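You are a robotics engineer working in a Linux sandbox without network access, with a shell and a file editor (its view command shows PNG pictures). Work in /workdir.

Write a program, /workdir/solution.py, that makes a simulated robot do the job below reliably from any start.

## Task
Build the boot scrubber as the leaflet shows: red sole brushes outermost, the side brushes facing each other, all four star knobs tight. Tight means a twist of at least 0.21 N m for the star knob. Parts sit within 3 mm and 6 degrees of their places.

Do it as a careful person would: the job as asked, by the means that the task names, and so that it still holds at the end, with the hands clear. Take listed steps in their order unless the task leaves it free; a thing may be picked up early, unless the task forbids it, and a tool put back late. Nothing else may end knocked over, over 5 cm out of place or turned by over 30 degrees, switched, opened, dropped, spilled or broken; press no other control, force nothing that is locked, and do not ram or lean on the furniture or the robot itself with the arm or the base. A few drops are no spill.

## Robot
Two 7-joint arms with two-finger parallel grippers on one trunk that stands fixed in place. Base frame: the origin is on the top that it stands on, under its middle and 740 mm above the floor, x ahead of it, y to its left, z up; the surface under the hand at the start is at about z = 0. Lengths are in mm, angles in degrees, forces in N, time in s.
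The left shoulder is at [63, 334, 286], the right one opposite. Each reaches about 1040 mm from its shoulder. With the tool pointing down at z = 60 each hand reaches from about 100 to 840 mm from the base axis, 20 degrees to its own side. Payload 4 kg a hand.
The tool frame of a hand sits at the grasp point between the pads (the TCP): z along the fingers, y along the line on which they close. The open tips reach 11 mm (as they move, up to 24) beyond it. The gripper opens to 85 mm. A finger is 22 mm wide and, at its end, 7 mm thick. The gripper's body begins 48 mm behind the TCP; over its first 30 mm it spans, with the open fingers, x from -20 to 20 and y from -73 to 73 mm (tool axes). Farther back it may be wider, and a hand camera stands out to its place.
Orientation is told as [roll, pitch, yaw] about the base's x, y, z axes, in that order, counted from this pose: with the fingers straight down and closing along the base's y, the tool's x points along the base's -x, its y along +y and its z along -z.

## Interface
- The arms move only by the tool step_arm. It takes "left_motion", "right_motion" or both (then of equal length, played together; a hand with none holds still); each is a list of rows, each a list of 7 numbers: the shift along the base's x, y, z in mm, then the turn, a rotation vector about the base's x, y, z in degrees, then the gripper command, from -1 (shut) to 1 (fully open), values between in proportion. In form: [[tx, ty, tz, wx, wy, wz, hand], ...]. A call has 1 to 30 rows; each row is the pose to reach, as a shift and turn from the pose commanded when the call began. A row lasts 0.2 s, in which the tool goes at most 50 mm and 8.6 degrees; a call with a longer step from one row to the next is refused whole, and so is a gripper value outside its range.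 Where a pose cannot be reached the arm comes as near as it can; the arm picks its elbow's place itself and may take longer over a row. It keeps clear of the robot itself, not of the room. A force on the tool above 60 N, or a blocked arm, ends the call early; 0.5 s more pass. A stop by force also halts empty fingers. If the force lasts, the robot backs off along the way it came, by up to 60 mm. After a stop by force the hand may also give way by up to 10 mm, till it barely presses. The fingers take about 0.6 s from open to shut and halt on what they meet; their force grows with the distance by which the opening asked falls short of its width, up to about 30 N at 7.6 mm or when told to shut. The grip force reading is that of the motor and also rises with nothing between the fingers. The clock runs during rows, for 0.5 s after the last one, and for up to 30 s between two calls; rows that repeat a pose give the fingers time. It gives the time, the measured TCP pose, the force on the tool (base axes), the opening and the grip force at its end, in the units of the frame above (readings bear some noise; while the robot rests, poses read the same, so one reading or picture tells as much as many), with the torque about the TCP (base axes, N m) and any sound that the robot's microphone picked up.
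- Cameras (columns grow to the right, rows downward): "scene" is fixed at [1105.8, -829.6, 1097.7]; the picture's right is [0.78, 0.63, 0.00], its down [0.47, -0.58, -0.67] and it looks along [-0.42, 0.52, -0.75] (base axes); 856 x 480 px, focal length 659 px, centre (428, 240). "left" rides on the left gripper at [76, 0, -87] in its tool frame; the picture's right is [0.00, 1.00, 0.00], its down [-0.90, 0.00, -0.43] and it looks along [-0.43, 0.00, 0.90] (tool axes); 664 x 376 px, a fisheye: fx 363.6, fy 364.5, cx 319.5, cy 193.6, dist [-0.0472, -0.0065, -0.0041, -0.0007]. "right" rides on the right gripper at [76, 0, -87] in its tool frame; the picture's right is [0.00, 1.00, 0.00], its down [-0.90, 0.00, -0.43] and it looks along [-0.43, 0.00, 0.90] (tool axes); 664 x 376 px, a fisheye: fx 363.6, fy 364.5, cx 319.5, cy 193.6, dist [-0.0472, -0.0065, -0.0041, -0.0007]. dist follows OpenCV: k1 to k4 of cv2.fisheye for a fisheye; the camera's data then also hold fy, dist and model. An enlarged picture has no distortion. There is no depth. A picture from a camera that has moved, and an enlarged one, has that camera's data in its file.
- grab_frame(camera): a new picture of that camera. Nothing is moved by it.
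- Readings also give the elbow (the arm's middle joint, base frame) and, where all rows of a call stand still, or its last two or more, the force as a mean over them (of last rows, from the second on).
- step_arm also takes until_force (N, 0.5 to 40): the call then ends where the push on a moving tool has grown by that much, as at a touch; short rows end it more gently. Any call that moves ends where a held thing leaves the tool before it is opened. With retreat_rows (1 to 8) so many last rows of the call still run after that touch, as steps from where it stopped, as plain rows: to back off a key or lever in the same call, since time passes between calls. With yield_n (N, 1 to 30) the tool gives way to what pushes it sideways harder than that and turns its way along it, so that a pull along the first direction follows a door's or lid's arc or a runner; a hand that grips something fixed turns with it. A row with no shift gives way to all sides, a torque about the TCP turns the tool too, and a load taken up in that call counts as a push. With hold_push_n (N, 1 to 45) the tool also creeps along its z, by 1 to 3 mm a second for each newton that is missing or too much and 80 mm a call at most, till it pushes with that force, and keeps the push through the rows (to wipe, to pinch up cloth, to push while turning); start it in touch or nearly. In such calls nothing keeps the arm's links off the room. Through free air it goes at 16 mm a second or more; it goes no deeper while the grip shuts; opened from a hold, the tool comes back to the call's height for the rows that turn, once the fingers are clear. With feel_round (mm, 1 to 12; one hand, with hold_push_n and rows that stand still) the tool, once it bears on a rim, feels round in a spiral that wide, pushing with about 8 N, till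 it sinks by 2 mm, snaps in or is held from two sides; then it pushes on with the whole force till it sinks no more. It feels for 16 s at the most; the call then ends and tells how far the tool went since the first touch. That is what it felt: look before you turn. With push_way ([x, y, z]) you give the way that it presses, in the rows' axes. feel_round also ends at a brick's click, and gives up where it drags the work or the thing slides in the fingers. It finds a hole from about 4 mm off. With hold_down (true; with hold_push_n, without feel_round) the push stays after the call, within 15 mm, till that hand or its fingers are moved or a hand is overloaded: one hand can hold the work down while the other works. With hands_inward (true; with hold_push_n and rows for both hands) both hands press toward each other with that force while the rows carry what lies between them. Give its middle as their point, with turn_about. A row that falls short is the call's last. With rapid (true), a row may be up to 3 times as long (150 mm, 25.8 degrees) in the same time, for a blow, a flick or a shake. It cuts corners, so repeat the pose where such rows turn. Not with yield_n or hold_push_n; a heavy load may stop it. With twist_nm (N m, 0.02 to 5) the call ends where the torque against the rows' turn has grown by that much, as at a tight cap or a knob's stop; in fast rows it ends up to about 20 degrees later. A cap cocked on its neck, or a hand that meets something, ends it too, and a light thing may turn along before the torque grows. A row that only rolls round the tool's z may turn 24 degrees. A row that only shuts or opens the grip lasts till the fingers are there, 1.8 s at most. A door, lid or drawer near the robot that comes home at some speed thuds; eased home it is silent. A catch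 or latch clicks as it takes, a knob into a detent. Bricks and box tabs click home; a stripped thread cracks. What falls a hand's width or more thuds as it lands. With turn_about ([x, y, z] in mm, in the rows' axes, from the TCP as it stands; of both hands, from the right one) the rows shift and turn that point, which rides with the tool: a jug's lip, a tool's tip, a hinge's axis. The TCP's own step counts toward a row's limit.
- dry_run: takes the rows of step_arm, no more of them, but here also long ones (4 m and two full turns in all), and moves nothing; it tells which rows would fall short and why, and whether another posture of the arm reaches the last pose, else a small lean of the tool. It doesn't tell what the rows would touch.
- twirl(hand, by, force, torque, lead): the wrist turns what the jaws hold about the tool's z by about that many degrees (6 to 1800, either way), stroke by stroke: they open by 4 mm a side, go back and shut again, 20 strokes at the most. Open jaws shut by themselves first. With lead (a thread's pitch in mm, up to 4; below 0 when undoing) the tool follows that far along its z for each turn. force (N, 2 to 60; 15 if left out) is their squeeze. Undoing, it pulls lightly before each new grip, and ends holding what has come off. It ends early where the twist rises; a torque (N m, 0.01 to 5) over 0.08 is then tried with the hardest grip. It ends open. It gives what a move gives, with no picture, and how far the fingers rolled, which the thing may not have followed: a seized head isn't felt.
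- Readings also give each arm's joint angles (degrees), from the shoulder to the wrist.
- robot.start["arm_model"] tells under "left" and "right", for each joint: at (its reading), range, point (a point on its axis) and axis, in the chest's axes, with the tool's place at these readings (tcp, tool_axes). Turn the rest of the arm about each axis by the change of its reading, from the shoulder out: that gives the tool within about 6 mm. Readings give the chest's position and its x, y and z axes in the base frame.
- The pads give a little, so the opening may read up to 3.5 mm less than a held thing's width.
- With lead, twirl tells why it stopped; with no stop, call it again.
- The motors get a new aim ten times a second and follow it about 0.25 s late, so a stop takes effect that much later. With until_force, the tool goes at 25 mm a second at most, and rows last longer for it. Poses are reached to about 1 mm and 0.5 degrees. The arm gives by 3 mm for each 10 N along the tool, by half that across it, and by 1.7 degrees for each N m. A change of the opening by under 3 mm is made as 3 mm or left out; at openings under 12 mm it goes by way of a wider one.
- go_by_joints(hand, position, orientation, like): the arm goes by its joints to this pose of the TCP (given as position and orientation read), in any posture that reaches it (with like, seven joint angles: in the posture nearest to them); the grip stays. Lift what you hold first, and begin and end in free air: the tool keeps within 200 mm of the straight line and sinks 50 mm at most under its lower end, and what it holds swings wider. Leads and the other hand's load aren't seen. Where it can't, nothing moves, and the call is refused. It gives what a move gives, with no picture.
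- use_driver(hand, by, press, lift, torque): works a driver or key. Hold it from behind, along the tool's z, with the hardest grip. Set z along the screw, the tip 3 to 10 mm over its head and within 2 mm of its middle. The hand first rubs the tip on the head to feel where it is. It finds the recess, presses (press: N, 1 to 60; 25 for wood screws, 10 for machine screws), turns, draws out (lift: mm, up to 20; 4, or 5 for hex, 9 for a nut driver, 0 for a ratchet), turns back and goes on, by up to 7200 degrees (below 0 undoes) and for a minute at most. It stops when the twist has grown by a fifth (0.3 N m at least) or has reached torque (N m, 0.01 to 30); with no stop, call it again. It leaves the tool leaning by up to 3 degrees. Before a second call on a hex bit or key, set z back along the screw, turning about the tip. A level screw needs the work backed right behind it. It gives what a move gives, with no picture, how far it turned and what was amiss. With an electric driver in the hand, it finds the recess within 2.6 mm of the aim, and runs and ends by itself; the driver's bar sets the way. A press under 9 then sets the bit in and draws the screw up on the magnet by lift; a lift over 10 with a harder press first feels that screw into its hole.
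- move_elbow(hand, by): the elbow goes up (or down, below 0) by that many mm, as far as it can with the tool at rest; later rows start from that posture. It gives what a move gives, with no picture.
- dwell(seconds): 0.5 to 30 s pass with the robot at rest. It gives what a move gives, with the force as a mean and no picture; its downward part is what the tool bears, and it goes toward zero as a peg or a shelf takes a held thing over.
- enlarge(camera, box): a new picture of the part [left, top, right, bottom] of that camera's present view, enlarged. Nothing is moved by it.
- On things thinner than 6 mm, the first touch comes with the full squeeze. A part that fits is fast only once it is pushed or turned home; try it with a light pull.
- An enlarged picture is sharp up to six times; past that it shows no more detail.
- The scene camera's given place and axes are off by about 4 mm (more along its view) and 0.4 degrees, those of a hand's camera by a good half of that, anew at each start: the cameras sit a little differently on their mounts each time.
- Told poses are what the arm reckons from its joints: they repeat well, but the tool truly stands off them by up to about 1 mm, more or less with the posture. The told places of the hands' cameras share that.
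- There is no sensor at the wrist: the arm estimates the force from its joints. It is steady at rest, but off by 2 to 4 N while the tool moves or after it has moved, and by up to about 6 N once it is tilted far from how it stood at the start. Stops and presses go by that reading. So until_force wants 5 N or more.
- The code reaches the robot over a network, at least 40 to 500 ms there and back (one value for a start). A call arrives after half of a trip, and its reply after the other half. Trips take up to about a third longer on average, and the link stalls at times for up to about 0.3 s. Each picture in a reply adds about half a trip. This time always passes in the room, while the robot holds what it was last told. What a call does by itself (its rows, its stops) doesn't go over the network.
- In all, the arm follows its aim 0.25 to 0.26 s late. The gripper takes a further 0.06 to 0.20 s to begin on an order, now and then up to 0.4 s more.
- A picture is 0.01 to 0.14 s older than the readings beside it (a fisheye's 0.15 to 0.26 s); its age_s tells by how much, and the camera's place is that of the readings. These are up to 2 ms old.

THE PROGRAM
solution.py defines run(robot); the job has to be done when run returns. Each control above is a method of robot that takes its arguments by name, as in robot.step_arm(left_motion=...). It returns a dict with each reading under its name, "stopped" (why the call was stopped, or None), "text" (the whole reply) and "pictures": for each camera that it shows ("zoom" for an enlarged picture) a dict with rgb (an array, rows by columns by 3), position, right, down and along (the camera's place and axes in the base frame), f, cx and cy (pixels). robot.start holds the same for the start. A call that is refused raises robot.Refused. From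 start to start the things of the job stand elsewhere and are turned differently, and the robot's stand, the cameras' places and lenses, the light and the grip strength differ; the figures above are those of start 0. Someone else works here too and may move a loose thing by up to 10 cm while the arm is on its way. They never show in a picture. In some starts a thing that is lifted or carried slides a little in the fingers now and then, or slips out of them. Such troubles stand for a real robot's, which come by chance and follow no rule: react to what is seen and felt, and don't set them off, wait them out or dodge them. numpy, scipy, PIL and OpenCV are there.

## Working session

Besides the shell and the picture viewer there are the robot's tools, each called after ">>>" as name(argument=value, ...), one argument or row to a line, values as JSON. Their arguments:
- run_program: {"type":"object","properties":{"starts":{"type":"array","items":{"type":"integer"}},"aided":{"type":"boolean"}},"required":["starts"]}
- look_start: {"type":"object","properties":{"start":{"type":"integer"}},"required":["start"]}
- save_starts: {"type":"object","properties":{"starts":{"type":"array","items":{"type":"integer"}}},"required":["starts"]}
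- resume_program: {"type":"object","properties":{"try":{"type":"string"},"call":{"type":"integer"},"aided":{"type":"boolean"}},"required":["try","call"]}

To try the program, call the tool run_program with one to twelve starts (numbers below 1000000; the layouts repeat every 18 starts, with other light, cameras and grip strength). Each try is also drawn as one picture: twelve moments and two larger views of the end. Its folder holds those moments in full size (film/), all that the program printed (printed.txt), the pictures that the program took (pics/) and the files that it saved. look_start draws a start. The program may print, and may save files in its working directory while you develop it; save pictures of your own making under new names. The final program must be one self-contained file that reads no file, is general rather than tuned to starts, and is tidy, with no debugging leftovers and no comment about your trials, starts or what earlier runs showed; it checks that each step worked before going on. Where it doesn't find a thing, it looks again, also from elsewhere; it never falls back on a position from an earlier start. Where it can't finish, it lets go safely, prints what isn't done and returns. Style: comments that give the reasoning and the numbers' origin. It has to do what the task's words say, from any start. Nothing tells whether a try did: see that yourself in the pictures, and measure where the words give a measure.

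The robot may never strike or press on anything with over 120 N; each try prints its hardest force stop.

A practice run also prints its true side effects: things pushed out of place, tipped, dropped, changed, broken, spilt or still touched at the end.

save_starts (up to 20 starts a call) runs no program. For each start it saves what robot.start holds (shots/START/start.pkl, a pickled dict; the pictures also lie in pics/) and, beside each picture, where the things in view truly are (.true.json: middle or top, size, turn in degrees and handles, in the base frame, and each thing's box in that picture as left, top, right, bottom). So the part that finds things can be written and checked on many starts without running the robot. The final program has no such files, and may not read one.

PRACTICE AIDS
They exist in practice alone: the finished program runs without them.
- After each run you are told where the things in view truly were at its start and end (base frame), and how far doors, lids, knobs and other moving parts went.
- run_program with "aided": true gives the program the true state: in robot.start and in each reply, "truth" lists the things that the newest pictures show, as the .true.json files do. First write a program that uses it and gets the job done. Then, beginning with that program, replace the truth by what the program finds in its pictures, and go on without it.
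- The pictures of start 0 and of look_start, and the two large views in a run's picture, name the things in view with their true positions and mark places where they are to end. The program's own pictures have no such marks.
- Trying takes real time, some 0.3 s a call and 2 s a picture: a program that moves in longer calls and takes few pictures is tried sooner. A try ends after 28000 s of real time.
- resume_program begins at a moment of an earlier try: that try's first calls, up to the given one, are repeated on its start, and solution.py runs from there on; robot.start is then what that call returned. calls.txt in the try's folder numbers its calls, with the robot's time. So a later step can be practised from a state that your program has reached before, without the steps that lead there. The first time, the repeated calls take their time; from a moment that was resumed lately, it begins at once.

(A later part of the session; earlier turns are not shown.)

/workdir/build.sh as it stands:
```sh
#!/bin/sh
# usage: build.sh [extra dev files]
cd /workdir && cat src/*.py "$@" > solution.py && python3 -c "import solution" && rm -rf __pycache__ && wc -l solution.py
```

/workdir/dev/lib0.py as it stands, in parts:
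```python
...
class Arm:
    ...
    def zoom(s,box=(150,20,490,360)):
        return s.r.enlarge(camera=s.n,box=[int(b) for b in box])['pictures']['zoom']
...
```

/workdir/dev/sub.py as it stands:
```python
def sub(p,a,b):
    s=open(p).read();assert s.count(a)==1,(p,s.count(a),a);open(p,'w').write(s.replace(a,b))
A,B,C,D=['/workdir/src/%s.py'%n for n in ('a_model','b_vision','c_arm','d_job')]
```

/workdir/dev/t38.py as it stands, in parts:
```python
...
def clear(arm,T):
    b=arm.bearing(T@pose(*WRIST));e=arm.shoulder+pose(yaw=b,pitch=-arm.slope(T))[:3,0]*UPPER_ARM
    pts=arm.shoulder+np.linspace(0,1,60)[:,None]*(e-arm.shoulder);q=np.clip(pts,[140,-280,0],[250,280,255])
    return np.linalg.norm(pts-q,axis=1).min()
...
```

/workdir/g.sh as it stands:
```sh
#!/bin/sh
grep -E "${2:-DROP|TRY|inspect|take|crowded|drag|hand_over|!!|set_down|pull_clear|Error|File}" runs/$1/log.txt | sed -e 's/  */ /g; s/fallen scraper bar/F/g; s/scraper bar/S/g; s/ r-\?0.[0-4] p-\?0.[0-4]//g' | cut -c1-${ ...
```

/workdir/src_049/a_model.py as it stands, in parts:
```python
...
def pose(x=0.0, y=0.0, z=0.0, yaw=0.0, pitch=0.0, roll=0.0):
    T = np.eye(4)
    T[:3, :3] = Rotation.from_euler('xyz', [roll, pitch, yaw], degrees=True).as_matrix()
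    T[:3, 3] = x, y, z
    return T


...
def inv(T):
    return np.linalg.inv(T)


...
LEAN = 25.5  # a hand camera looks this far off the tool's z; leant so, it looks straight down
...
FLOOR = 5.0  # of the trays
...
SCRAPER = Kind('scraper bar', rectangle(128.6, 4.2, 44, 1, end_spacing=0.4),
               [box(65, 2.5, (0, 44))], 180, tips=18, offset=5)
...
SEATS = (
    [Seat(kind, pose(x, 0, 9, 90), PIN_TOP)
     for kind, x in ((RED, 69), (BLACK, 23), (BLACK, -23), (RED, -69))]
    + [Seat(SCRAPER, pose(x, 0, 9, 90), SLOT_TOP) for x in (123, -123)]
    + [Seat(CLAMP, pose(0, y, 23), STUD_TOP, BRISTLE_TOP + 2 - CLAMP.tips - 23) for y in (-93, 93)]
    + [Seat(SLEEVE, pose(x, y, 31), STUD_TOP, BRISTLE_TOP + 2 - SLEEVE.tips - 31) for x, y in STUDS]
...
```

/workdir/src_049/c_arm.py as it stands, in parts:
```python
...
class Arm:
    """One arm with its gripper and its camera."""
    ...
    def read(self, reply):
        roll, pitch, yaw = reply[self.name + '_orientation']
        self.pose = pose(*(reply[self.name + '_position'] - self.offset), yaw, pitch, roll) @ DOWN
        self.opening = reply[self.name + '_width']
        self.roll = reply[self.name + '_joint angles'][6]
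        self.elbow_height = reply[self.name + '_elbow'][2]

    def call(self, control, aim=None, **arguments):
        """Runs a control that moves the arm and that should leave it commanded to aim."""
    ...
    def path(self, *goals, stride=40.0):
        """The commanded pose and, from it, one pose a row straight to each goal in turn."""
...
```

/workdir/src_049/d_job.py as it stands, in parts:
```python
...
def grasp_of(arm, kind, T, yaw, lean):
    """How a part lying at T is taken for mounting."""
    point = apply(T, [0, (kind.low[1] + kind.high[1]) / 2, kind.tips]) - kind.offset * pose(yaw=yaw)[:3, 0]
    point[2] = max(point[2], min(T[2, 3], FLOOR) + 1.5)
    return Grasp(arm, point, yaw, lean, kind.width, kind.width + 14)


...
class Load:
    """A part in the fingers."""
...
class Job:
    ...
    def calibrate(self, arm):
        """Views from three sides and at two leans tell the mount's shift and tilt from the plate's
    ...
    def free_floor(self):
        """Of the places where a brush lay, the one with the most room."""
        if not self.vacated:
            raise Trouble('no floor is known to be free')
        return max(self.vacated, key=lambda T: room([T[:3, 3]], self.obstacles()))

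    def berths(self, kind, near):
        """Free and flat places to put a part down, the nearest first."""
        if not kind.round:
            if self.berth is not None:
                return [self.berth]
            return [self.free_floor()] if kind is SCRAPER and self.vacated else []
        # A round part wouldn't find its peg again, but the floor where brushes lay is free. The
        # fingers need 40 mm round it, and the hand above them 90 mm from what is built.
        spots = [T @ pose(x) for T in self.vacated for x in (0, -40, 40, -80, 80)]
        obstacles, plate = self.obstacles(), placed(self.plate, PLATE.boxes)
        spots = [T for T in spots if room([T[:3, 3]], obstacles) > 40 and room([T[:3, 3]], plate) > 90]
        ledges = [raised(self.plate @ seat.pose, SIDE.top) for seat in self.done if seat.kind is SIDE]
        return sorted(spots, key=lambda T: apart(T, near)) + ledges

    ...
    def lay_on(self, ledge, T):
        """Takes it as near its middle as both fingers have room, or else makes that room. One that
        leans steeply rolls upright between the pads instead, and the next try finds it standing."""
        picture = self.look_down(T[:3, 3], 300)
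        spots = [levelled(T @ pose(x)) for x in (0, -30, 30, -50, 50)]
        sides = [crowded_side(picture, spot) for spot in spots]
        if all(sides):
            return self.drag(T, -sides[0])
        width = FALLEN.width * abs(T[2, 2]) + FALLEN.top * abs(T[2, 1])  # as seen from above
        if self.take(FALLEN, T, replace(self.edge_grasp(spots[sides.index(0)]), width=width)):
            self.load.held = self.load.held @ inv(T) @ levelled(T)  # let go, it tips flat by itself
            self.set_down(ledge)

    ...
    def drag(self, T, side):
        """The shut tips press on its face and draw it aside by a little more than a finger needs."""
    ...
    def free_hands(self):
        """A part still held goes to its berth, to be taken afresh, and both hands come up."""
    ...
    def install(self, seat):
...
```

View /workdir/pics/a.png

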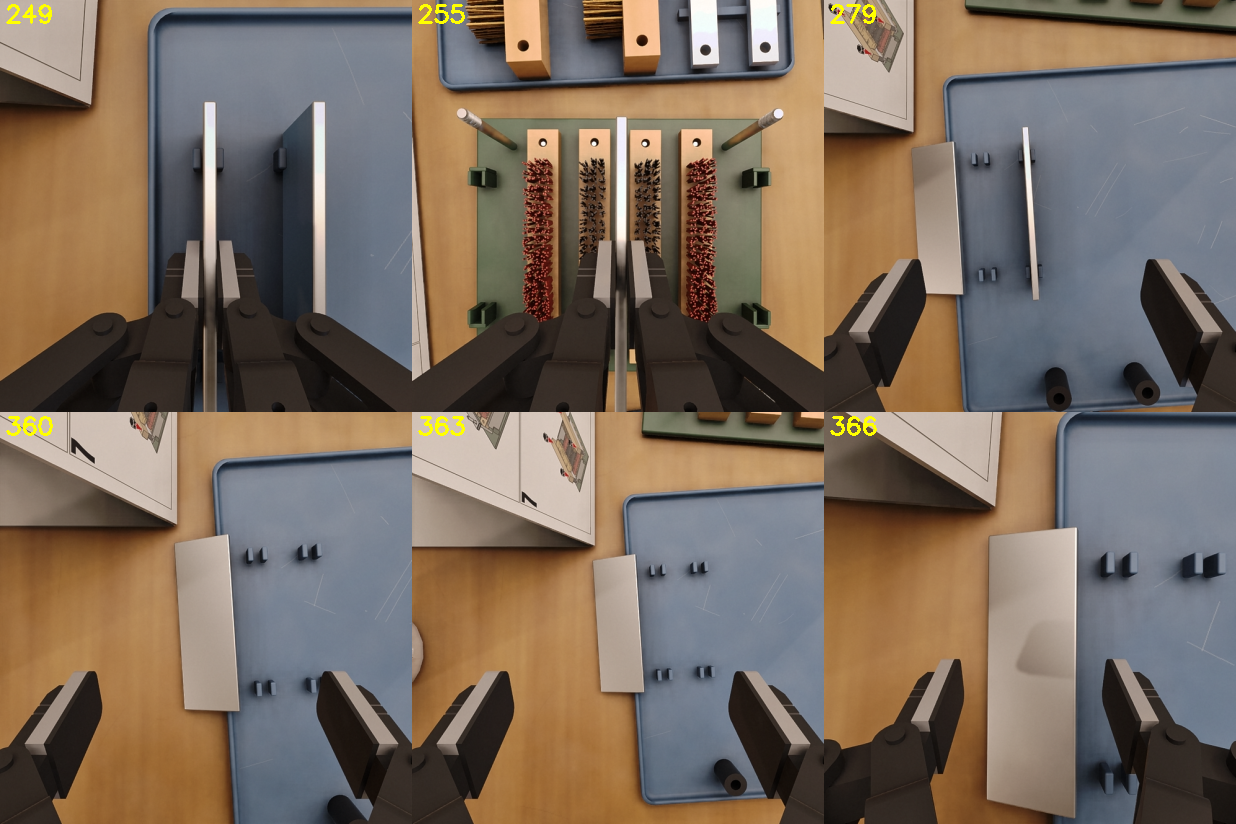

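```bash
cd /workdir && for d in runs/0[23]*_start115; do echo $d; head -2 $d/printed.txt; done 2>/dev/null | head -8; python3 - <<'E'
exec(open('/workdir/dev/sub.py').read())
sub(D,'''        if not kind.round:
            if self.berth is not None:
                return [self.berth]
            return [self.free_floor()] if kind is SCRAPER and self.vacated else []
''','''        if kind is SCRAPER and self.vacated:  # let go on top of its clips, it would fall over
            return [self.free_floor()]
        if not kind.round:
            return [] if self.berth is None else [self.berth]
''')
sub(D,'''            return self.drag(T, -sides[0])
''','''            return self.drag(T, -sides[0])
        # Leaning from the table onto a tray, one finger would stop 5 mm too high for the other.
        if spots[0][2, 3] < FLOOR / 2 and abs(T[2, 1]) > np.sin(np.radians(5)):
            return self.drag(T, -np.sign(T[2, 1]))
''')
E
cat > dev/x_150.py <<'E'

_ainit=Arm.__init__
def _ai(self,robot,name):
    robot.start.setdefault('pictures',{})
    if name not in robot.start['pictures']: robot.start['pictures'][name]=robot.grab_frame(camera=name)['pictures'][name]
    _ainit(self,robot,name)
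Arm.__init__=_ai
def _build(self):
    self.plate=pose(465,-6,0,-4); self.done=list(SEATS[:DONE])
    self.vacated=[pose(x,y,5,94) for x,y in ((552,-283),(610,-279),(436,-291),(494,-287))]
    r=self.arms[0]
    if DONE==4: r.command=-1.0
    for a in self.arms: a.call('dwell',seconds=1)
    if DONE==4:
        T=pose(340,-300,5,94);held=inv(grasp_of(r,SCRAPER,T,274,LEAN).pose)@T
        self.load=Load(r,SCRAPER,T,held,held);self.berth=T
        self.seen[SCRAPER]=[pose(380,-298,5,94)]
        self.free_hands();self.seen.clear()
    for a in self.arms: print(self.calibrate(a))
    for s in SEATS[DONE:6]:
        self.install(s); self.done.append(s)
Job.build=_build
E
(echo; echo DONE=4; cat dev/x_150.py) > dev/_drop.py; ./build.sh dev/debug.py dev/_drop.py; python3 - <<'E'
import glob,os
print(sorted(os.path.basename(f) for f in glob.glob('/workdir/runs/049_start150/pics/2[56]*.png')))
E
sed -n 244,276p runs/049_start150/calls.txt | tr '\n' ';'
```

```text
runs/029_start115
Part 5 of 18: the right hand ended 276 mm short (stopped in row 4 (right hand): the held thing left the tool; the commanded pose is now the measured one).
Part 6 of 18: no scraper bar is to be had.
runs/030_start115
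Part 6 of 18: the fingers shut to 4 mm, not on the fallen scraper bar.
Part 6 of 18: the fingers shut to 24 mm, not on the fallen scraper bar.
runs/031_start115
Part 6 of 18: the scraper bar isn't to be seen as it was taken.
1594 solution.py
['255_zoom.png', '266_zoom.png', '269_zoom.png']
244 406.1 s enlarge;245 409.8 s step_arm;246 411.2 s step_arm;247 411.4 s enlarge;248 413.2 s step_arm;249 417.0 s step_arm;250 419.1 s step_arm;251 419.4 s enlarge;252 421.4 s step_arm;253 423.0 s step_arm;254 423.3 s enlarge;255 425.6 s step_arm;256 427.8 s step_arm;257 428.1 s enlarge;258 430.1 s step_arm;259 430.4 s enlarge;260 431.7 s step_arm;261 433.7 s step_arm;262 435.4 s step_arm;263 436.8 s step_arm;264 437.1 s enlarge;265 440.9 s step_arm;266 443.0 s step_arm;267 443.3 s enlarge;268 451.1 s step_arm;269 452.7 s step_arm;270 453.7 s step_arm;271 456.7 s step_arm;272 458.3 s step_arm;273 459.7 s step_arm;274 459.9 s enlarge;275 468.1 s step_arm;276 469.7 s step_arm;
```

```bash
cd /workdir && python3 - <<'E'
import glob,os
p=sorted(int(os.path.basename(f).split('_')[0]) for f in glob.glob('/workdir/runs/049_start150/pics/*zoom.png'))
c=[int(l.split()[0]) for l in open('/workdir/runs/049_start150/calls.txt') if 'enlarge' in l]
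print(len(p),len(c),[(a,b) for a,b in zip(p,c) if 240<a<310])
E
```

```text
209 209 [(243, 208), (246, 211), (249, 214), (255, 219), (266, 229), (269, 232), (272, 235), (275, 238), (279, 241), (282, 244), (285, 247), (289, 251), (293, 254), (296, 257), (298, 259), (303, 264), (306, 267)]
```

>>> resume_program(
  try="049_start150",
  call=219,
)

```text
start 150: the program ran to its end; ended at 563 s after 127 calls; force stops 0; side effects: none; picture: runs/050_start150/film.png
truly, at the start (base frame, mm): scrubber plate middle [465.0, -6.0, 53.0], turned 86.0 degrees; red sole brush middle [552.0, -283.0, 24.0], turned 94.0 degrees; black sole brush middle [610.0, -279.0, 24.0], turned 94.0 degrees; black sole brush middle [436.0, -291.0, 24.0], turned 94.0 degrees; red sole brush middle [494.0, -287.0, 24.0], turned 94.0 degrees; scraper bar middle [380.0, -298.0, 27.0], turned 94.0 degrees; clamp bar middle [614.0, 263.0, 17.0], turned 88.0 degrees; side brush middle [484.0, 267.0, 23.0], turned 88.0 degrees; scraper bar middle [340.0, -300.0, 27.0], turned 94.0 degrees; clamp bar middle [560.0, 265.0, 17.0], turned 88.0 degrees; side brush middle [384.0, 271.0, 23.0], turned 88.0 degrees; spacer sleeve middle [612.0, -430.0, 20.0], turned 94.0 degrees; spacer sleeve middle [543.0, -434.0, 20.0], turned 94.0 degrees; spacer sleeve middle [473.0, -439.0, 20.0], turned 94.0 degrees; spacer sleeve middle [403.0, -444.0, 20.0], turned 94.0 degrees; star knob middle [608.0, 422.0, 14.0], turned 88.0 degrees
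truly, at the end (base frame, mm): scrubber plate middle [465.0, -6.0, 53.0], turned 86.0 degrees; red sole brush middle [397.0, -1.0, 28.0], turned 86.0 degrees; black sole brush middle [443.0, -4.0, 28.0], turned 86.0 degrees; black sole brush middle [489.0, -8.0, 28.0], turned 86.0 degrees; red sole brush middle [535.0, -11.0, 28.0], turned 86.0 degrees; scraper bar middle [588.0, -16.0, 31.0], turned 85.0 degrees; clamp bar middle [614.0, 263.0, 17.0], turned 88.0 degrees; side brush middle [484.0, 267.0, 23.0], turned 88.0 degrees; scraper bar middle [343.0, 3.0, 31.0], turned 86.0 degrees; clamp bar middle [560.0, 265.0, 17.0], turned 88.0 degrees; side brush middle [384.0, 271.0, 23.0], turned 88.0 degrees; spacer sleeve middle [613.0, -430.0, 20.0], turned 94.0 degrees; spacer sleeve middle [543.0, -434.0, 20.0], turned 94.0 degrees; spacer sleeve middle [473.0, -439.0, 20.0], turned 94.0 degrees; spacer sleeve middle [403.0, -444.0, 20.0], turned 94.0 degrees; star knob middle [608.0, 422.0, 14.0], turned 88.0 degrees
True
True
The boot scrubber is built.
done 6 calls 127 clock 562.6 real 186 cpu 10
```

```bash
cd /workdir && grep -A9 ">> set_down" runs/050_start150/log.txt | head -10 | cut -c1-135; ./g.sh 050_start150 "inspect|take|!!" 10 120; (echo; echo DONE=5; cat dev/x_150.py) > dev/_drop.py; ./build.sh dev/debug.py dev/_drop.py
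```

```text
>> set_down [<552.0 -283.0 5.0 r0.0 p0.0 y94.0>] call 6
      7 step_ r t 370.6 <551.9 -289.2 186.0 r0.2 p25.6 y-85.9> err [-0.5 -1.  -1. ] F [-0.8, -0.2, -2.7] [-0.1, 0.08, 0.05] w 4.9 q7 11
      8 step_ r t 372.4 <552.4 -288.4 93.4 r0.2 p25.5 y-86.0> err [-0.  -0.2 -0.9] F [0.2, 0.6, -1.3] [-0.26, 0.22, 0.02] w 4.9 q7 125 
      9 step_ r t 375.1 <553.0 -288.0 70.4 r0.2 p25.6 y-85.9> err [ 0.6  0.2 25.1] F [-0.9, 0.2, -1.1] [0.03, 0.04, -0.06] w 5.2 q7 127
      10 step_ r t 376.3 <552.4 -288.8 70.3 r0.2 p25.6 y-85.9> err [-0.  -0.6 -0.1] F [-1.3, -0.2, -1.0] [0.09, -0.08, -0.09] w 10.1 q7
      11 step_ r t 378.1 <552.4 -288.8 161.7 r0.2 p25.5 y-86.0> err [-0.  -0.4 -0.3] F [0.6, 0.0, -2.5] [-0.11, 0.21, -0.09] w 10.1 q7 
>> calibrate [right] call 11
      12 step_ r t 380.9 <465.1 24.4 218.9 r0.1 p4.9 y-90.2> err [ 0.1  0.1 -0.2] F [-0.3, -1.1, -0.9] [0.0, 0.01, -0.1] w 10.1 q7 57 e
      13 step_ r t 382.3 <465.0 24.4 219.1 r0.0 p5.2 y-90.1> err [-0.   0.1  0. ] F [-0.7, -1.4, -1.0] [0.05, -0.04, -0.03] w 10.1 q7 5
   fit_plate [pic14] -> [<467.7 -4.1 0.5 r0.2 p-0.1 y-4.4> 1.00 0.81] pic14    
 inspect [S <380.9 -297.5 5.6 y93.9>] -> <381.0 -298.3 5.0 y93.7> pic71 
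 take [S <381.0 -298.3 5.0 y93.7> G(r [ 380.7 -293.3 23. ] y274 l26 w5/19)] -> True pic77 
 inspect [S <550.4 -280.9 5.0 y94.0>] -> <551.1 -281.5 5.0 y94.1> pic97 
 take [S <551.1 -281.5 5.0 y94.1> G(r [ 550.7 -276.5 23. ] y274 l26 w5/19)] -> True pic103 
1594 solution.py
```

>>> resume_program(
  try="049_start150",
  call=264,
)

```text
start 150: the program ran to its end; ended at 1096 s after 341 calls; force stops 0; side effects: none; picture: runs/051_start150/film.png
truly, at the start (base frame, mm): scrubber plate middle [465.0, -6.0, 53.0], turned 86.0 degrees; red sole brush middle [552.0, -283.0, 24.0], turned 94.0 degrees; black sole brush middle [610.0, -279.0, 24.0], turned 94.0 degrees; black sole brush middle [436.0, -291.0, 24.0], turned 94.0 degrees; red sole brush middle [494.0, -287.0, 24.0], turned 94.0 degrees; scraper bar middle [380.0, -298.0, 27.0], turned 94.0 degrees; clamp bar middle [614.0, 263.0, 17.0], turned 88.0 degrees; side brush middle [484.0, 267.0, 23.0], turned 88.0 degrees; scraper bar middle [340.0, -300.0, 27.0], turned 94.0 degrees; clamp bar middle [560.0, 265.0, 17.0], turned 88.0 degrees; side brush middle [384.0, 271.0, 23.0], turned 88.0 degrees; spacer sleeve middle [612.0, -430.0, 20.0], turned 94.0 degrees; spacer sleeve middle [543.0, -434.0, 20.0], turned 94.0 degrees; spacer sleeve middle [473.0, -439.0, 20.0], turned 94.0 degrees; spacer sleeve middle [403.0, -444.0, 20.0], turned 94.0 degrees; star knob middle [608.0, 422.0, 14.0], turned 88.0 degrees
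truly, at the end (base frame, mm): scrubber plate middle [465.0, -6.0, 53.0], turned 86.0 degrees; red sole brush middle [397.0, -1.0, 28.0], turned 86.0 degrees; black sole brush middle [443.0, -4.0, 28.0], turned 86.0 degrees; black sole brush middle [489.0, -8.0, 28.0], turned 86.0 degrees; red sole brush middle [535.0, -11.0, 28.0], turned 86.0 degrees; scraper bar middle [588.0, -15.0, 31.0], turned 86.0 degrees; clamp bar middle [614.0, 263.0, 17.0], turned 88.0 degrees; side brush middle [484.0, 267.0, 23.0], turned 88.0 degrees; scraper bar middle [343.0, 4.0, 31.0], turned -94.0 degrees; clamp bar middle [560.0, 265.0, 17.0], turned 88.0 degrees; side brush middle [384.0, 271.0, 23.0], turned 88.0 degrees; spacer sleeve middle [588.0, -429.0, 20.0], turned 94.0 degrees; spacer sleeve middle [518.0, -433.0, 20.0], turned 94.0 degrees; spacer sleeve middle [448.0, -438.0, 20.0], turned 93.0 degrees; spacer sleeve middle [378.0, -443.0, 20.0], turned 94.0 degrees; star knob middle [608.0, 422.0, 14.0], turned 88.0 degrees
True
True
Part 6 of 18: the fingers shut to 4 mm, not on the fallen scraper bar.
Part 6 of 18: the scraper bar has slid in the fingers.
The boot scrubber is built.
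done 6 calls 341 clock 1095.4 real 569 cpu 93
```

```bash
cd /workdir; ls; ./g.sh 051_start150 "inspect|take|lay_on|drag|hand_over|!!|set_down" 80 220
```

```text
build.sh
dev
dv.py
f.sh
g.sh
h.sh
keep
kin.py
l.sh
m.py
mkdrop.sh
mont.py
pics
runs
shots
solution.py
src
src_016
src_018
src_019
src_024
src_025
src_027
src_041
src_042
src_049
start0
v.py
 inspect [F <301.9 -303.4 8.9 r-17.3 p0.0 y92.2>] -> <299.7 -303.6 6.9 r-17.5 p0.6 y92.0> pic110 
 drag [<299.7 -303.6 6.9 r-17.5 p0.6 y92.0> 1.00] -> None pic113 
 lay_on [<464.2 -6.3 47.0 y85.7> <299.7 -303.6 6.9 r-17.5 p0.6 y92.0>] -> None pic113 
 inspect [F <282.6 -304.2 6.9 r-17.5 p0.6 y92.0>] -> <289.1 -304.2 -0.0 y93.5> pic122 
 !! take the fingers shut to 4 mm, not on the F
 inspect [F <265.4 -302.5 -0.4 r-0.8 p-0.1 y94.2>] -> <264.0 -303.1 -0.0 y94.3> pic201 
 drag [<264.0 -303.1 -0.0 y94.3> 1] -> None pic204 
 lay_on [<466.5 -6.3 46.8 y85.4> <264.0 -303.1 -0.0 y94.3>] -> None pic204 
 inspect [F <246.0 -304.5 -0.0 y94.3>] -> <247.3 -303.8 -0.0 y95.8> pic213 
 take [F <247.3 -303.8 -0.0 y95.8> G(r [ 247.3 -303.8 1.5] y276 l40 w44/58)] -> True pic222 
>> set_down [<466.5 -6.3 46.8 y85.4>] call 223
 lay_on [<466.5 -6.3 46.8 y85.4> <247.3 -303.8 -0.0 y95.8>] -> None pic222 
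 inspect [F <466.5 -6.3 46.8 y85.4>] -> <467.0 -5.2 47.2 r-0.3 p0.5 y85.2> pic232 
 take [F <467.0 -5.2 47.2 r-0.3 p0.5 y85.2> G(l [463.3 -50.1 48. ] y85 l0 w44/58)] -> True pic242 
>> set_down [<610.0 -279.0 5.0 y94.0>] call 257
 hand_over [] -> None pic250 
 inspect [S <610.0 -279.0 5.0 y94.0>] -> <609.8 -277.2 5.0 y93.6> pic267 
 take [S <609.8 -277.2 5.0 y93.6> G(r [ 609.4 -272.2 23. ] y274 l26 w5/19)] -> True pic273 
 !! watch the S has slid in the fingers
 !! mount the S has slid in the fingers
>> set_down [<610.0 -279.0 5.0 y94.0>] call 283
 inspect [S <611.0 -276.4 4.9 y94.2>] -> <610.4 -276.5 5.0 y94.2> pic311 
 take [S <610.4 -276.5 5.0 y94.2> G(r [ 610.1 -271.5 23. ] y274 l26 w5/19)] -> True pic317 
```

```bash
cd /workdir; diff -r src_049 src; wc -l src/*
```

```text
diff -r src_049/d_job.py src/d_job.py
321a322,323
>         if kind is SCRAPER and self.vacated:  # let go on top of its clips, it would fall over
>             return [self.free_floor()]
323,325c325
<             if self.berth is not None:
<                 return [self.berth]
<             return [self.free_floor()] if kind is SCRAPER and self.vacated else []
---
>             return [] if self.berth is None else [self.berth]
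493a494,496
>         # Leaning from the table onto a tray, one finger would stop 5 mm too high for the other.
>         if spots[0][2, 3] < FLOOR / 2 and abs(T[2, 1]) > np.sin(np.radians(5)):
>             return self.drag(T, -np.sign(T[2, 1]))
  256 src/a_model.py
  265 src/b_vision.py
  198 src/c_arm.py
  757 src/d_job.py
 1476 total
```

```bash
cd /workdir; cat src/d_job.py | sed -n 1,420p
```

```text
# ---------------------------------------------------------------------------------- the job

# How sure a pose is, by axis (see fit).
FLAT = (5, 5, 0.01, 0.01, 0.01, 1)  # a thing that lies at a known height
CALIBRATED = (5, 5, 2, 0.01, 0.01, 1)  # the plate: the camera's height is off by up to 1 mm
UNCALIBRATED = (10, 10, 5, 0.3, 0.3, 2)

MARKS_SEEN, RIM_SEEN = 0.45, 0.7  # the agreement from which they count as found

LEVELS = (0.0, FLOOR, PLATE_TOP, CLAMP.rest, 97.0)  # parts lie flat there; 97 is a side brush's top
HEAPS = (20.0, 33.0, BRISTLE_TOP, 97.0)  # a fallen part may lie on others
PITCH = 1.25  # of the M8 studs
TWIST = 0.35  # N m: well over the 0.21 asked, and under what the pads can hold (over 0.5)
# Where a part doesn't go in: shifts along and across it, and turns that move its ends as much.
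NUDGES = [pose(x, y, 0, yaw) for x, y, yaw in (
    (0, 0, 0), (1, 0, 0), (-1, 0, 0), (0, 1, 0), (0, -1, 0), (0, 0, 0.5), (0, 0, -0.5),
    (0, 0, 0), (1.4, 1.4, 0), (-1.4, -1.4, 0), (1.4, -1.4, 0), (-1.4, 1.4, 0))]


@dataclass
class Grasp:
    arm: Arm
    point: np.ndarray  # between the lowest corners of the finger tips
    yaw: float
    lean: float
    width: float
    opening: float = FULL_OPEN

    @property
    def pose(self):
        tips = tool(*self.point, self.yaw, self.lean)  # a finger is 22 mm wide
        return raised(tips, 11 * np.sin(np.radians(self.lean))) @ pose(z=-tip_reach(self.width))

    def room(self, obstacles):
        return room(apply(self.pose, hand_points(self.opening)), obstacles)


def grasp_of(arm, kind, T, yaw, lean):
    """How a part lying at T is taken for mounting."""
    point = apply(T, [0, (kind.low[1] + kind.high[1]) / 2, kind.tips]) - kind.offset * pose(yaw=yaw)[:3, 0]
    point[2] = max(point[2], min(T[2, 3], FLOOR) + 1.5)
    return Grasp(arm, point, yaw, lean, kind.width, kind.width + 14)


def shallow_grasps(arm, kind, T, yaw):
    """Holds anywhere along a part by the bare last 6 mm of the pads, which need the least room."""
    for x in np.arange(kind.low[0] + 8, kind.high[0] - 7, 8):
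        for z in {high[2] - 6 for _, high in kind.boxes}:
            between_pads = [b for b in kind.boxes if abs(x) < b[1, 0] + 11 and z < b[1, 2]]
            if between_pads and all(abs(abs(x) - b[1, 0] - 4) > 7 for b in between_pads):
                low, high = np.min(between_pads, (0, 1))[1], np.max(between_pads, (0, 1))[1]
                yield Grasp(arm, apply(T, [x, (low + high) / 2, z]), yaw, 0, high - low, high - low + 5)


def turns_of(kind, T):
    """Guesses for a fit: a knob's lobes may point anywhere."""
    return [T @ pose(yaw=turn) for turn in (range(0, 51, 10) if kind is KNOB else [0])]


def around(T):
    """Guesses for a fit: two arms' views of one thing may lie 2.5 mm apart."""
    return [T @ pose(x, y) for x, y in ((0, 0), (1.5, 0), (-1.5, 0), (0, 1.5), (0, -1.5))]


def lies_flat(T):
    return slant(T) < 0.2 and np.isclose(T[2, 3], LEVELS, atol=0.1).any()


def levelled(T):
    """A fallen scraper as if it lay level. One that leans is put 2 mm under its lower edge (half
    its width is 22 mm), since that edge is only 5 mm high and the tips must not pass over it."""
    return pose(*T[:2, 3], T[2, 3] - 26 * abs(T[2, 1]), heading(T))


def crowded_side(picture, spot):
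    """The side (1 or -1) of a fallen scraper on which a finger has no room at this spot, or 0.
    The colours of plain ground scatter by 0.2 of their mean, those of a rim or a clip by 0.6."""
    if spot[2, 3] > FLOOR + 5:  # it lies on something, with air beside it
        return 0
    strips = {side: picture.patch(spot, (-20, 20), (25 * side, 38 * side), 0) for side in (1, -1)}
    scatter = {side: colours.std(0).sum() / colours.mean() for side, colours in strips.items()}
    return max(scatter, key=scatter.get) if max(scatter.values()) > 0.35 else 0


@dataclass
class Load:
    """A part in the fingers."""
    arm: Arm
    kind: Kind
    origin: np.ndarray  # where it was taken
    first: np.ndarray   # its pose in the tool as it was taken
    held: np.ndarray    # its pose in the tool as last seen

    @property
    def pose(self):
        return self.arm.pose @ self.held


class Job:
    def __init__(self, robot):
        self.robot = robot
        self.arms = [Arm(robot, name) for name in ('right', 'left')]
        self.plate = None
        self.done = []   # the seats that are filled
        self.seen = defaultdict(list)  # loose parts by their kind, as last seen
        self.load = None
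        self.berth = None  # where the part in work lay flat
        self.vacated = []  # where brushes lay on a floor
        self.nudges = cycle(NUDGES)

    # ------------------------------------------------------------------------------ looking

    def built(self, margin=0.0, plate=None):
        """The boxes of the parts that are mounted."""
        plate = self.plate if plate is None else plate
        return [b for seat in self.done for b in placed(plate @ seat.pose, seat.kind.boxes, margin)]

    def obstacles(self):
        loose = [b for kind, poses in self.seen.items() for T in poses for b in placed(T, kind.boxes)]
        return [] if self.plate is None else placed(self.plate, PLATE.boxes) + self.built() + loose

    def arms_by_distance(self, point):
        return sorted(self.arms, key=lambda arm: np.linalg.norm(arm.shoulder[:2] - point[:2]))

    def make_way(self, arm):
        for other in self.arms:
            if other is not arm and not (self.load and self.load.arm is other):
                other.park()

    def look_at(self, arm, point, distance, like):
        goal = arm.aimed_at(point, distance, like)
        while room(apply(goal, hand_points(FULL_OPEN)), self.obstacles()) < 10:
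            goal = raised(goal, 10)
        self.make_way(arm)
        arm.travel(goal, rest=2)
        return arm.look()

    def look_down(self, point, distance, lean=LEAN):
        """With the nearer arm, its wrist on its own side, where it reaches farthest."""
        arm = self.arms_by_distance(point)[0]
        arm.set_opening(FULL_OPEN)
        return self.look_at(arm, point, distance, tool(0, 0, 0, 180 - 90 * arm.side, lean))

    # ------------------------------------------------------------------------------ the plate

    def count(self, kind):
        return sum(seat.kind is kind for seat in self.done)

    def marks(self):
        """The tops of the pins and studs that no part covers yet."""
        if self.count(SIDE) == 2:
            return STUB_EDGES[self.count(KNOB) * len(STUB_EDGES) // 4:]
        return np.vstack([STUD_EDGES, PIN_EDGES[len(self.done) * len(PIN_EDGES) // 4:]])

    def fit_plate(self, picture, guess, spread, far=False):
        """Fits the marks, which are exact, with a little help from the rim, which is found from
        farther off. Returns the pose and how well the marks and the rim agree with it."""
        picture = picture.behind(self.built(-1.0, guess))
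        if far:
            guess = fit(picture, guess, PLATE.edges, spread, 8.0)
        # A fit finds a stud from 3 mm off; one measured last at the other end may be off by more.
        guesses = around(pose(*guess[:2, 3], 0, heading(guess)))
        guesses += [guesses[0] @ pose(x, y) for x, y in product((-3, 3), repeat=2)]
        edges = np.vstack([self.marks(), PLATE.edges * [1, 1, 1, 1, 1, 1, 1, 0.2]])
        T, _ = best_fit(picture, guesses, edges, spread)
        if agreement(picture, T, self.marks())[0] < MARKS_SEEN:
            T = fit(picture, guesses[0], PLATE.edges, spread)
        rim, share = agreement(picture, T, PLATE.edges)
        return T, agreement(picture, T, self.marks())[0], rim * (share > 0.15)

    def look_at_plate(self, spot):
        """From over its middle, the side brushes would hide two of its edges."""
        return self.look_down(spot - [0, 110 if self.count(SIDE) else 0, 0], 380)

    def find_plate(self):
        scene = Picture(self.robot.grab_frame(camera='scene')['pictures']['scene'])
        spots = [T[:3, 3] for T in matches(scene, PLATE, 0.0, 3) if looks_like(scene, PLATE, T)]
        if self.plate is not None:
            spots.insert(0, self.plate[:3, 3])
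        for spot in spots + [np.array([x, y, 0.0]) for y in (0, -200, 200) for x in (550, 400, 700)]:
            picture = self.look_at_plate(spot)
            for T in matches(picture, PLATE, 0.0, 3):
                T = pose(*T[:2, 3], 0, wrapped(heading(T), 180))
                T, marks, rim = self.fit_plate(picture, T, CALIBRATED if self.done else UNCALIBRATED, True)
                if rim > (0.4 if marks > MARKS_SEEN else RIM_SEEN) and picture.shows(T[:3, 3]):
                    self.plate = pose(*T[:2, 3], 0, heading(T))
                    return
        raise Trouble("the plate isn't to be seen")

    def calibrate(self, arm):
        """Views from three sides and at two leans tell the mount's shift and tilt from the plate's
        place; views from beside each other tell its roll from the plate's turn. Returns whether
        they agree, to about half a millimetre."""
        views, own = [], 180 - 90 * arm.side
        for yaw, lean, aside in ((own, 5, 0), (own, LEAN, 110), (own, LEAN, -110), (180, LEAN, 100),
                                 (180, LEAN, -100), (180, 0, 0), (360 - own, 0, 0)):
            point = apply(pose(*self.plate[:2, 3], 50, yaw), [0, aside, 0])
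            picture = self.look_at(arm, point, 280, tool(0, 0, 0, yaw, lean))
            T, marks, _ = self.fit_plate(picture, self.plate, UNCALIBRATED, True)
            if marks > MARKS_SEEN:
                views.append((picture, edge_hits(picture, T, self.marks(), 0.6)))
                arm.correction, self.plate, miss = calibrated(views, self.plate)
        if len(views) >= 5 and miss < 0.9:
            return True
        arm.correction = np.eye(4)
        return False

    def measure_plate(self, picture):
        """Whether the plate is still about in its place. Where the light or a knob hides the
        marks, the rim tells."""
        T, marks, rim = self.fit_plate(picture, self.plate, CALIBRATED)
        if marks > MARKS_SEEN or rim > RIM_SEEN:
            self.plate = T
        return self.plate is T

    # ------------------------------------------------------------------------------ loose parts

    def loose(self, picture, kind, level):
        """What is built hides itself and all behind it from the search. Seen aslant, a mounted
        sleeve or scraper still peeps out of that cover, and any knob on a stud may be fast on it."""
        taken = [self.plate @ seat.pose for seat in SEATS if seat.kind is kind
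                 and (kind is KNOB or kind in (SLEEVE, SCRAPER) and seat in self.done)]
        return [T for T in detect(picture.behind(self.built(2.0)), kind, level)
                if all(apart(T, place) > 18 for place in taken)]

    def heaped(self, picture, kind):
        """Parts that lie on others. A scraper can stand on the bed of sole bristles only."""
        if kind is SCRAPER:
            return [T for T in self.loose(picture, kind, BRISTLE_TOP)
                    if abs(T[2, 3] - BRISTLE_TOP) < 8 and apart(T, self.plate) < 100]
        return [T for level in HEAPS for T in self.loose(picture, kind, level) if T[2, 3] > kind.rest + 5]

    def strays(self, picture, kind):
        """Parts within half their length of the plate: they have fallen and may block a seat."""
        found = distinct(self.loose(picture, kind, PLATE_TOP) + self.heaped(picture, kind))
        return [T for T in found if room([T[:3, 3]], placed(self.plate, PLATE.boxes)) < kind.high[0]]

    def search(self, kind):
        """Yields rough poses of loose parts: those seen before, then those of a new look round."""
        spots = [(0, -340), (0, 340), (0, 0), (0, -480), (0, 480), (-150, -300), (-150, 300)]
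        while True:
            while self.seen[kind]:
                yield self.seen[kind].pop(0)
            if not spots:
                return
            picture = self.look_down(apply(self.plate, [*spots.pop(0), 0]), 420)
            for other in {kind} | {seat.kind for seat in SEATS if seat not in self.done}:
                self.seen[other] = distinct(self.loose(picture, other, other.rest) + self.seen[other])
            # One that lies on others goes first.
            self.seen[kind] = distinct(self.seen[kind][::-1] + self.heaped(picture, kind))[::-1]

    def inspect(self, kind, rough):
        """Measures the part from close by. Returns None if it isn't there any more."""
        picture = self.look_down(apply(rough, [0, 0, kind.top]), 170 if kind.round else 230)
        z = rough[2, 3]
        for level in (z, kind.rest, z - 6, z + 6):  # seen from afar, its height is unsure
            found = sorted(self.loose(picture, kind, level), key=lambda T: apart(T, rough))
            there = bool(found) and apart(found[0], rough) < 15
            if there:
                break
        self.seen[kind] = distinct(found + self.seen[kind])[int(there):]
        if not there:
            return None
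        T = found[0]
        for small in (SLEEVE, KNOB):  # what seemed one from afar, but lies within this part, is none
            self.seen[small] = [P for P in self.seen[small] if room([P[:3, 3]], placed(T, kind.boxes)) > 8]
        level = min(LEVELS, key=lambda z: abs(z - T[2, 3]) - 2 * (z == kind.rest))
        if abs(T[2, 3] - level) > 3.5 or slant(T) > 2:
            return T
        return fit(picture, pose(*T[:2, 3], level, heading(T)), kind.edges, FLAT, 2.0)

    def measured(self, kind):
        """Yields exact poses of loose parts."""
        for rough in islice(self.search(kind), 12):
            T = self.inspect(kind, rough)
            if T is not None:
                yield T

    def tool_at(self, arm, place, kind, held, spare=-3.0):
        """The tool pose that brings the held part to this place, or None if out of reach."""
        T = place @ inv(held)
        turns = [180 + arm.bearing(place) - heading(T)] if kind.round else np.arange(0, 360, kind.period)
        poses = sorted((place @ pose(yaw=turn) @ inv(held) for turn in turns),
                       key=lambda T: abs(heading(T) - 180 + 45 * arm.side))
        return next((T for T in poses if arm.reaches(T, spare)), None)

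    def yaws(self, arm, kind, T):
        """The headings of the hand that suit a part, best first."""
        axes = [heading(T)]
        if kind.round:  # they stand in rows along the plate, with the tray's rim close beside them
            axes = heading(self.plate) + np.array([90, 45, 135, 0])
        yaws = [yaw for axis in axes for yaw in
                sorted([axis % 360, (axis + 180) % 360], key=lambda yaw: abs(yaw - 180 + 90 * arm.side))]
        if kind is KNOB:  # one pad on a lobe and the other on two, so that it doesn't turn in them
            yaws = [yaw + wrapped(heading(T) - 90 - yaw, kind.period / 2) for yaw in yaws]
        return yaws

    def plan(self, kind, T, place):
        """A grasp with room for the hand that can bring the part from T to the place, or None."""
        obstacles = self.obstacles()
        for arm, spare, lean in product(self.arms_by_distance(T[:3, 3]), (4, 0), kind.leans):
            for yaw in self.yaws(arm, kind, T):
                grasp = grasp_of(arm, kind, T, yaw, lean)
                goal = self.tool_at(arm, place, kind, inv(grasp.pose) @ T, spare)
                if goal is not None and arm.reaches(grasp.pose, spare):
                    for play, needed in ((14, 1.5), (10, 1.5), (6, 0)):
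                        grasp.opening = kind.width + play
                        if grasp.room(obstacles) > needed:
                            return grasp
        return None

    def free_floor(self):
        """Of the places where a brush lay, the one with the most room."""
        if not self.vacated:
            raise Trouble('no floor is known to be free')
        return max(self.vacated, key=lambda T: room([T[:3, 3]], self.obstacles()))

    def berths(self, kind, near):
        """Free and flat places to put a part down, the nearest first."""
        if kind is SCRAPER and self.vacated:  # let go on top of its clips, it would fall over
            return [self.free_floor()]
        if not kind.round:
            return [] if self.berth is None else [self.berth]
        # A round part wouldn't find its peg again, but the floor where brushes lay is free. The
        # fingers need 40 mm round it, and the hand above them 90 mm from what is built.
        spots = [T @ pose(x) for T in self.vacated for x in (0, -40, 40, -80, 80)]
        obstacles, plate = self.obstacles(), placed(self.plate, PLATE.boxes)
        spots = [T for T in spots if room([T[:3, 3]], obstacles) > 40 and room([T[:3, 3]], plate) > 90]
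        ledges = [raised(self.plate @ seat.pose, SIDE.top) for seat in self.done if seat.kind is SIDE]
        return sorted(spots, key=lambda T: apart(T, near)) + ledges

    def fetch(self, seat):
        """Finds and takes a part for the seat."""
        kind, place = seat.kind, self.plate @ seat.pose
        for T in chain(self.measured(kind), self.stood_up() if kind is SCRAPER else ()):
            # Only a part that lay flat is sure to sit well in the pads, so another is laid flat
            # first. A round one that the near arm can't bring to its stud is handed on that way.
            berths = self.berths(kind, place)
            direct = [place] if lies_flat(T) or not berths else []
            detours = (berth for berth in berths
                       if not direct or kind.round and self.plan(kind, berth, place))
            for goal in chain(direct, detours):
                grasp = self.plan(kind, T, goal)
                if grasp is not None:
                    if self.take(kind, T, grasp):
                        if goal is place:
                            return
                        if lies_flat(T):
                            self.watch()
                        self.set_down(goal)
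                    break
            else:
                self.pull_clear(kind, T)
        raise Trouble(f'no {kind.name} is to be had')

    def close_on(self, kind, T, grasp):
        """Looks once more from just above, goes down and grips. Returns where the part lies, or
        None if it has been moved."""
        arm = grasp.arm
        self.make_way(arm)
        arm.set_opening(grasp.opening)
        arm.travel(raised(grasp.pose, kind.high[2] + 15), rest=2)
        picture = arm.look()
        now, quality = best_fit(picture, [T], kind.edges, FLAT)
        if quality < 0.6 * kind.quality and lies_flat(T):
            self.seen[kind].insert(0, T)
            return None
        goal = pose(*(now - T)[:2, 3]) @ grasp.pose if lies_flat(T) else grasp.pose
        if arm.feel(goal, 5, 10):
            if arm.pose[2, 3] > goal[2, 3] + 6:
                raise Trouble(f'the fingers met something on the way to the {kind.name}')
            arm.go(raised(arm.aim, 1.5))  # a tip stands on the tray's rim, a rail or a clip
        arm.grip(0)
        if abs(arm.opening - grasp.width) > 3:
            raise Trouble(f'the fingers shut to {arm.opening:.0f} mm, not on the {kind.name}')
        return now

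    def take(self, kind, T, grasp):
        arm, flat = grasp.arm, lies_flat(T)
        T = self.close_on(kind, T, grasp)
        if T is None:
            return False
        # The pads have drawn the part to their middle, but it still stands on its level.
        T, _ = best_fit(arm.look(), turns_of(kind, T), kind.edges, (4, 4, 0.01, 0.01, 0.01, 3))
        self.load = Load(arm, kind, T, inv(arm.pose) @ T, inv(arm.pose) @ T)
        if flat:
            self.berth = T
            if kind in (RED, BLACK, SIDE) and T[2, 3] < FLOOR + 1:
                self.vacated.append(T)
        arm.lift()
        return True

    def pull_clear(self, kind, T):
        """Draws a part that lies too close to another a little aside, so that the fingers fit.
        A scraper would topple, but it hangs safely by its top edge and is lifted out."""
        obstacles = self.obstacles()
        arm = self.arms_by_distance(T[:3, 3])[0]
        yaw = self.yaws(arm, kind, T)[0]
        grasps = [grasp for grasp in shallow_grasps(arm, kind, T, yaw) if arm.reaches(grasp.pose)]
        if kind.round or not grasps:
            return

        def worth(shift):  # room counts up to 4 mm, and short ways are better
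            moved_to = T @ pose(*shift)
            body = apply(raised(moved_to, 3), points_in(kind.boxes))
            gap = grasp_of(arm, kind, moved_to, yaw, LEAN).room(obstacles)
            return min(gap, room(body, obstacles), 4) - 0.05 * np.linalg.norm(shift)

        shift = max(((x, y) for x in (0, -20, 20) for y in range(-24, 25, 4)), key=worth)
        grasp = max(grasps, key=lambda grasp: min(grasp.room(obstacles), 0 if kind is SCRAPER else 3)
                    - 0.005 * np.linalg.norm(grasp.point - T[:3, 3]))
        if kind is SCRAPER:
            wedged = grasp_of(arm, kind, T, yaw, LEAN).room(obstacles) < 1.5
            if wedged and grasp.room(obstacles) > -5 and self.take(kind, T, grasp):
                self.set_down(self.free_floor())
        elif shift != (0, 0) and grasp.room(obstacles) >= 0 and self.close_on(kind, T, grasp) is not None:
            way = pose(*T[:3, :3] @ [*shift, 0])
            start = arm.aim
```

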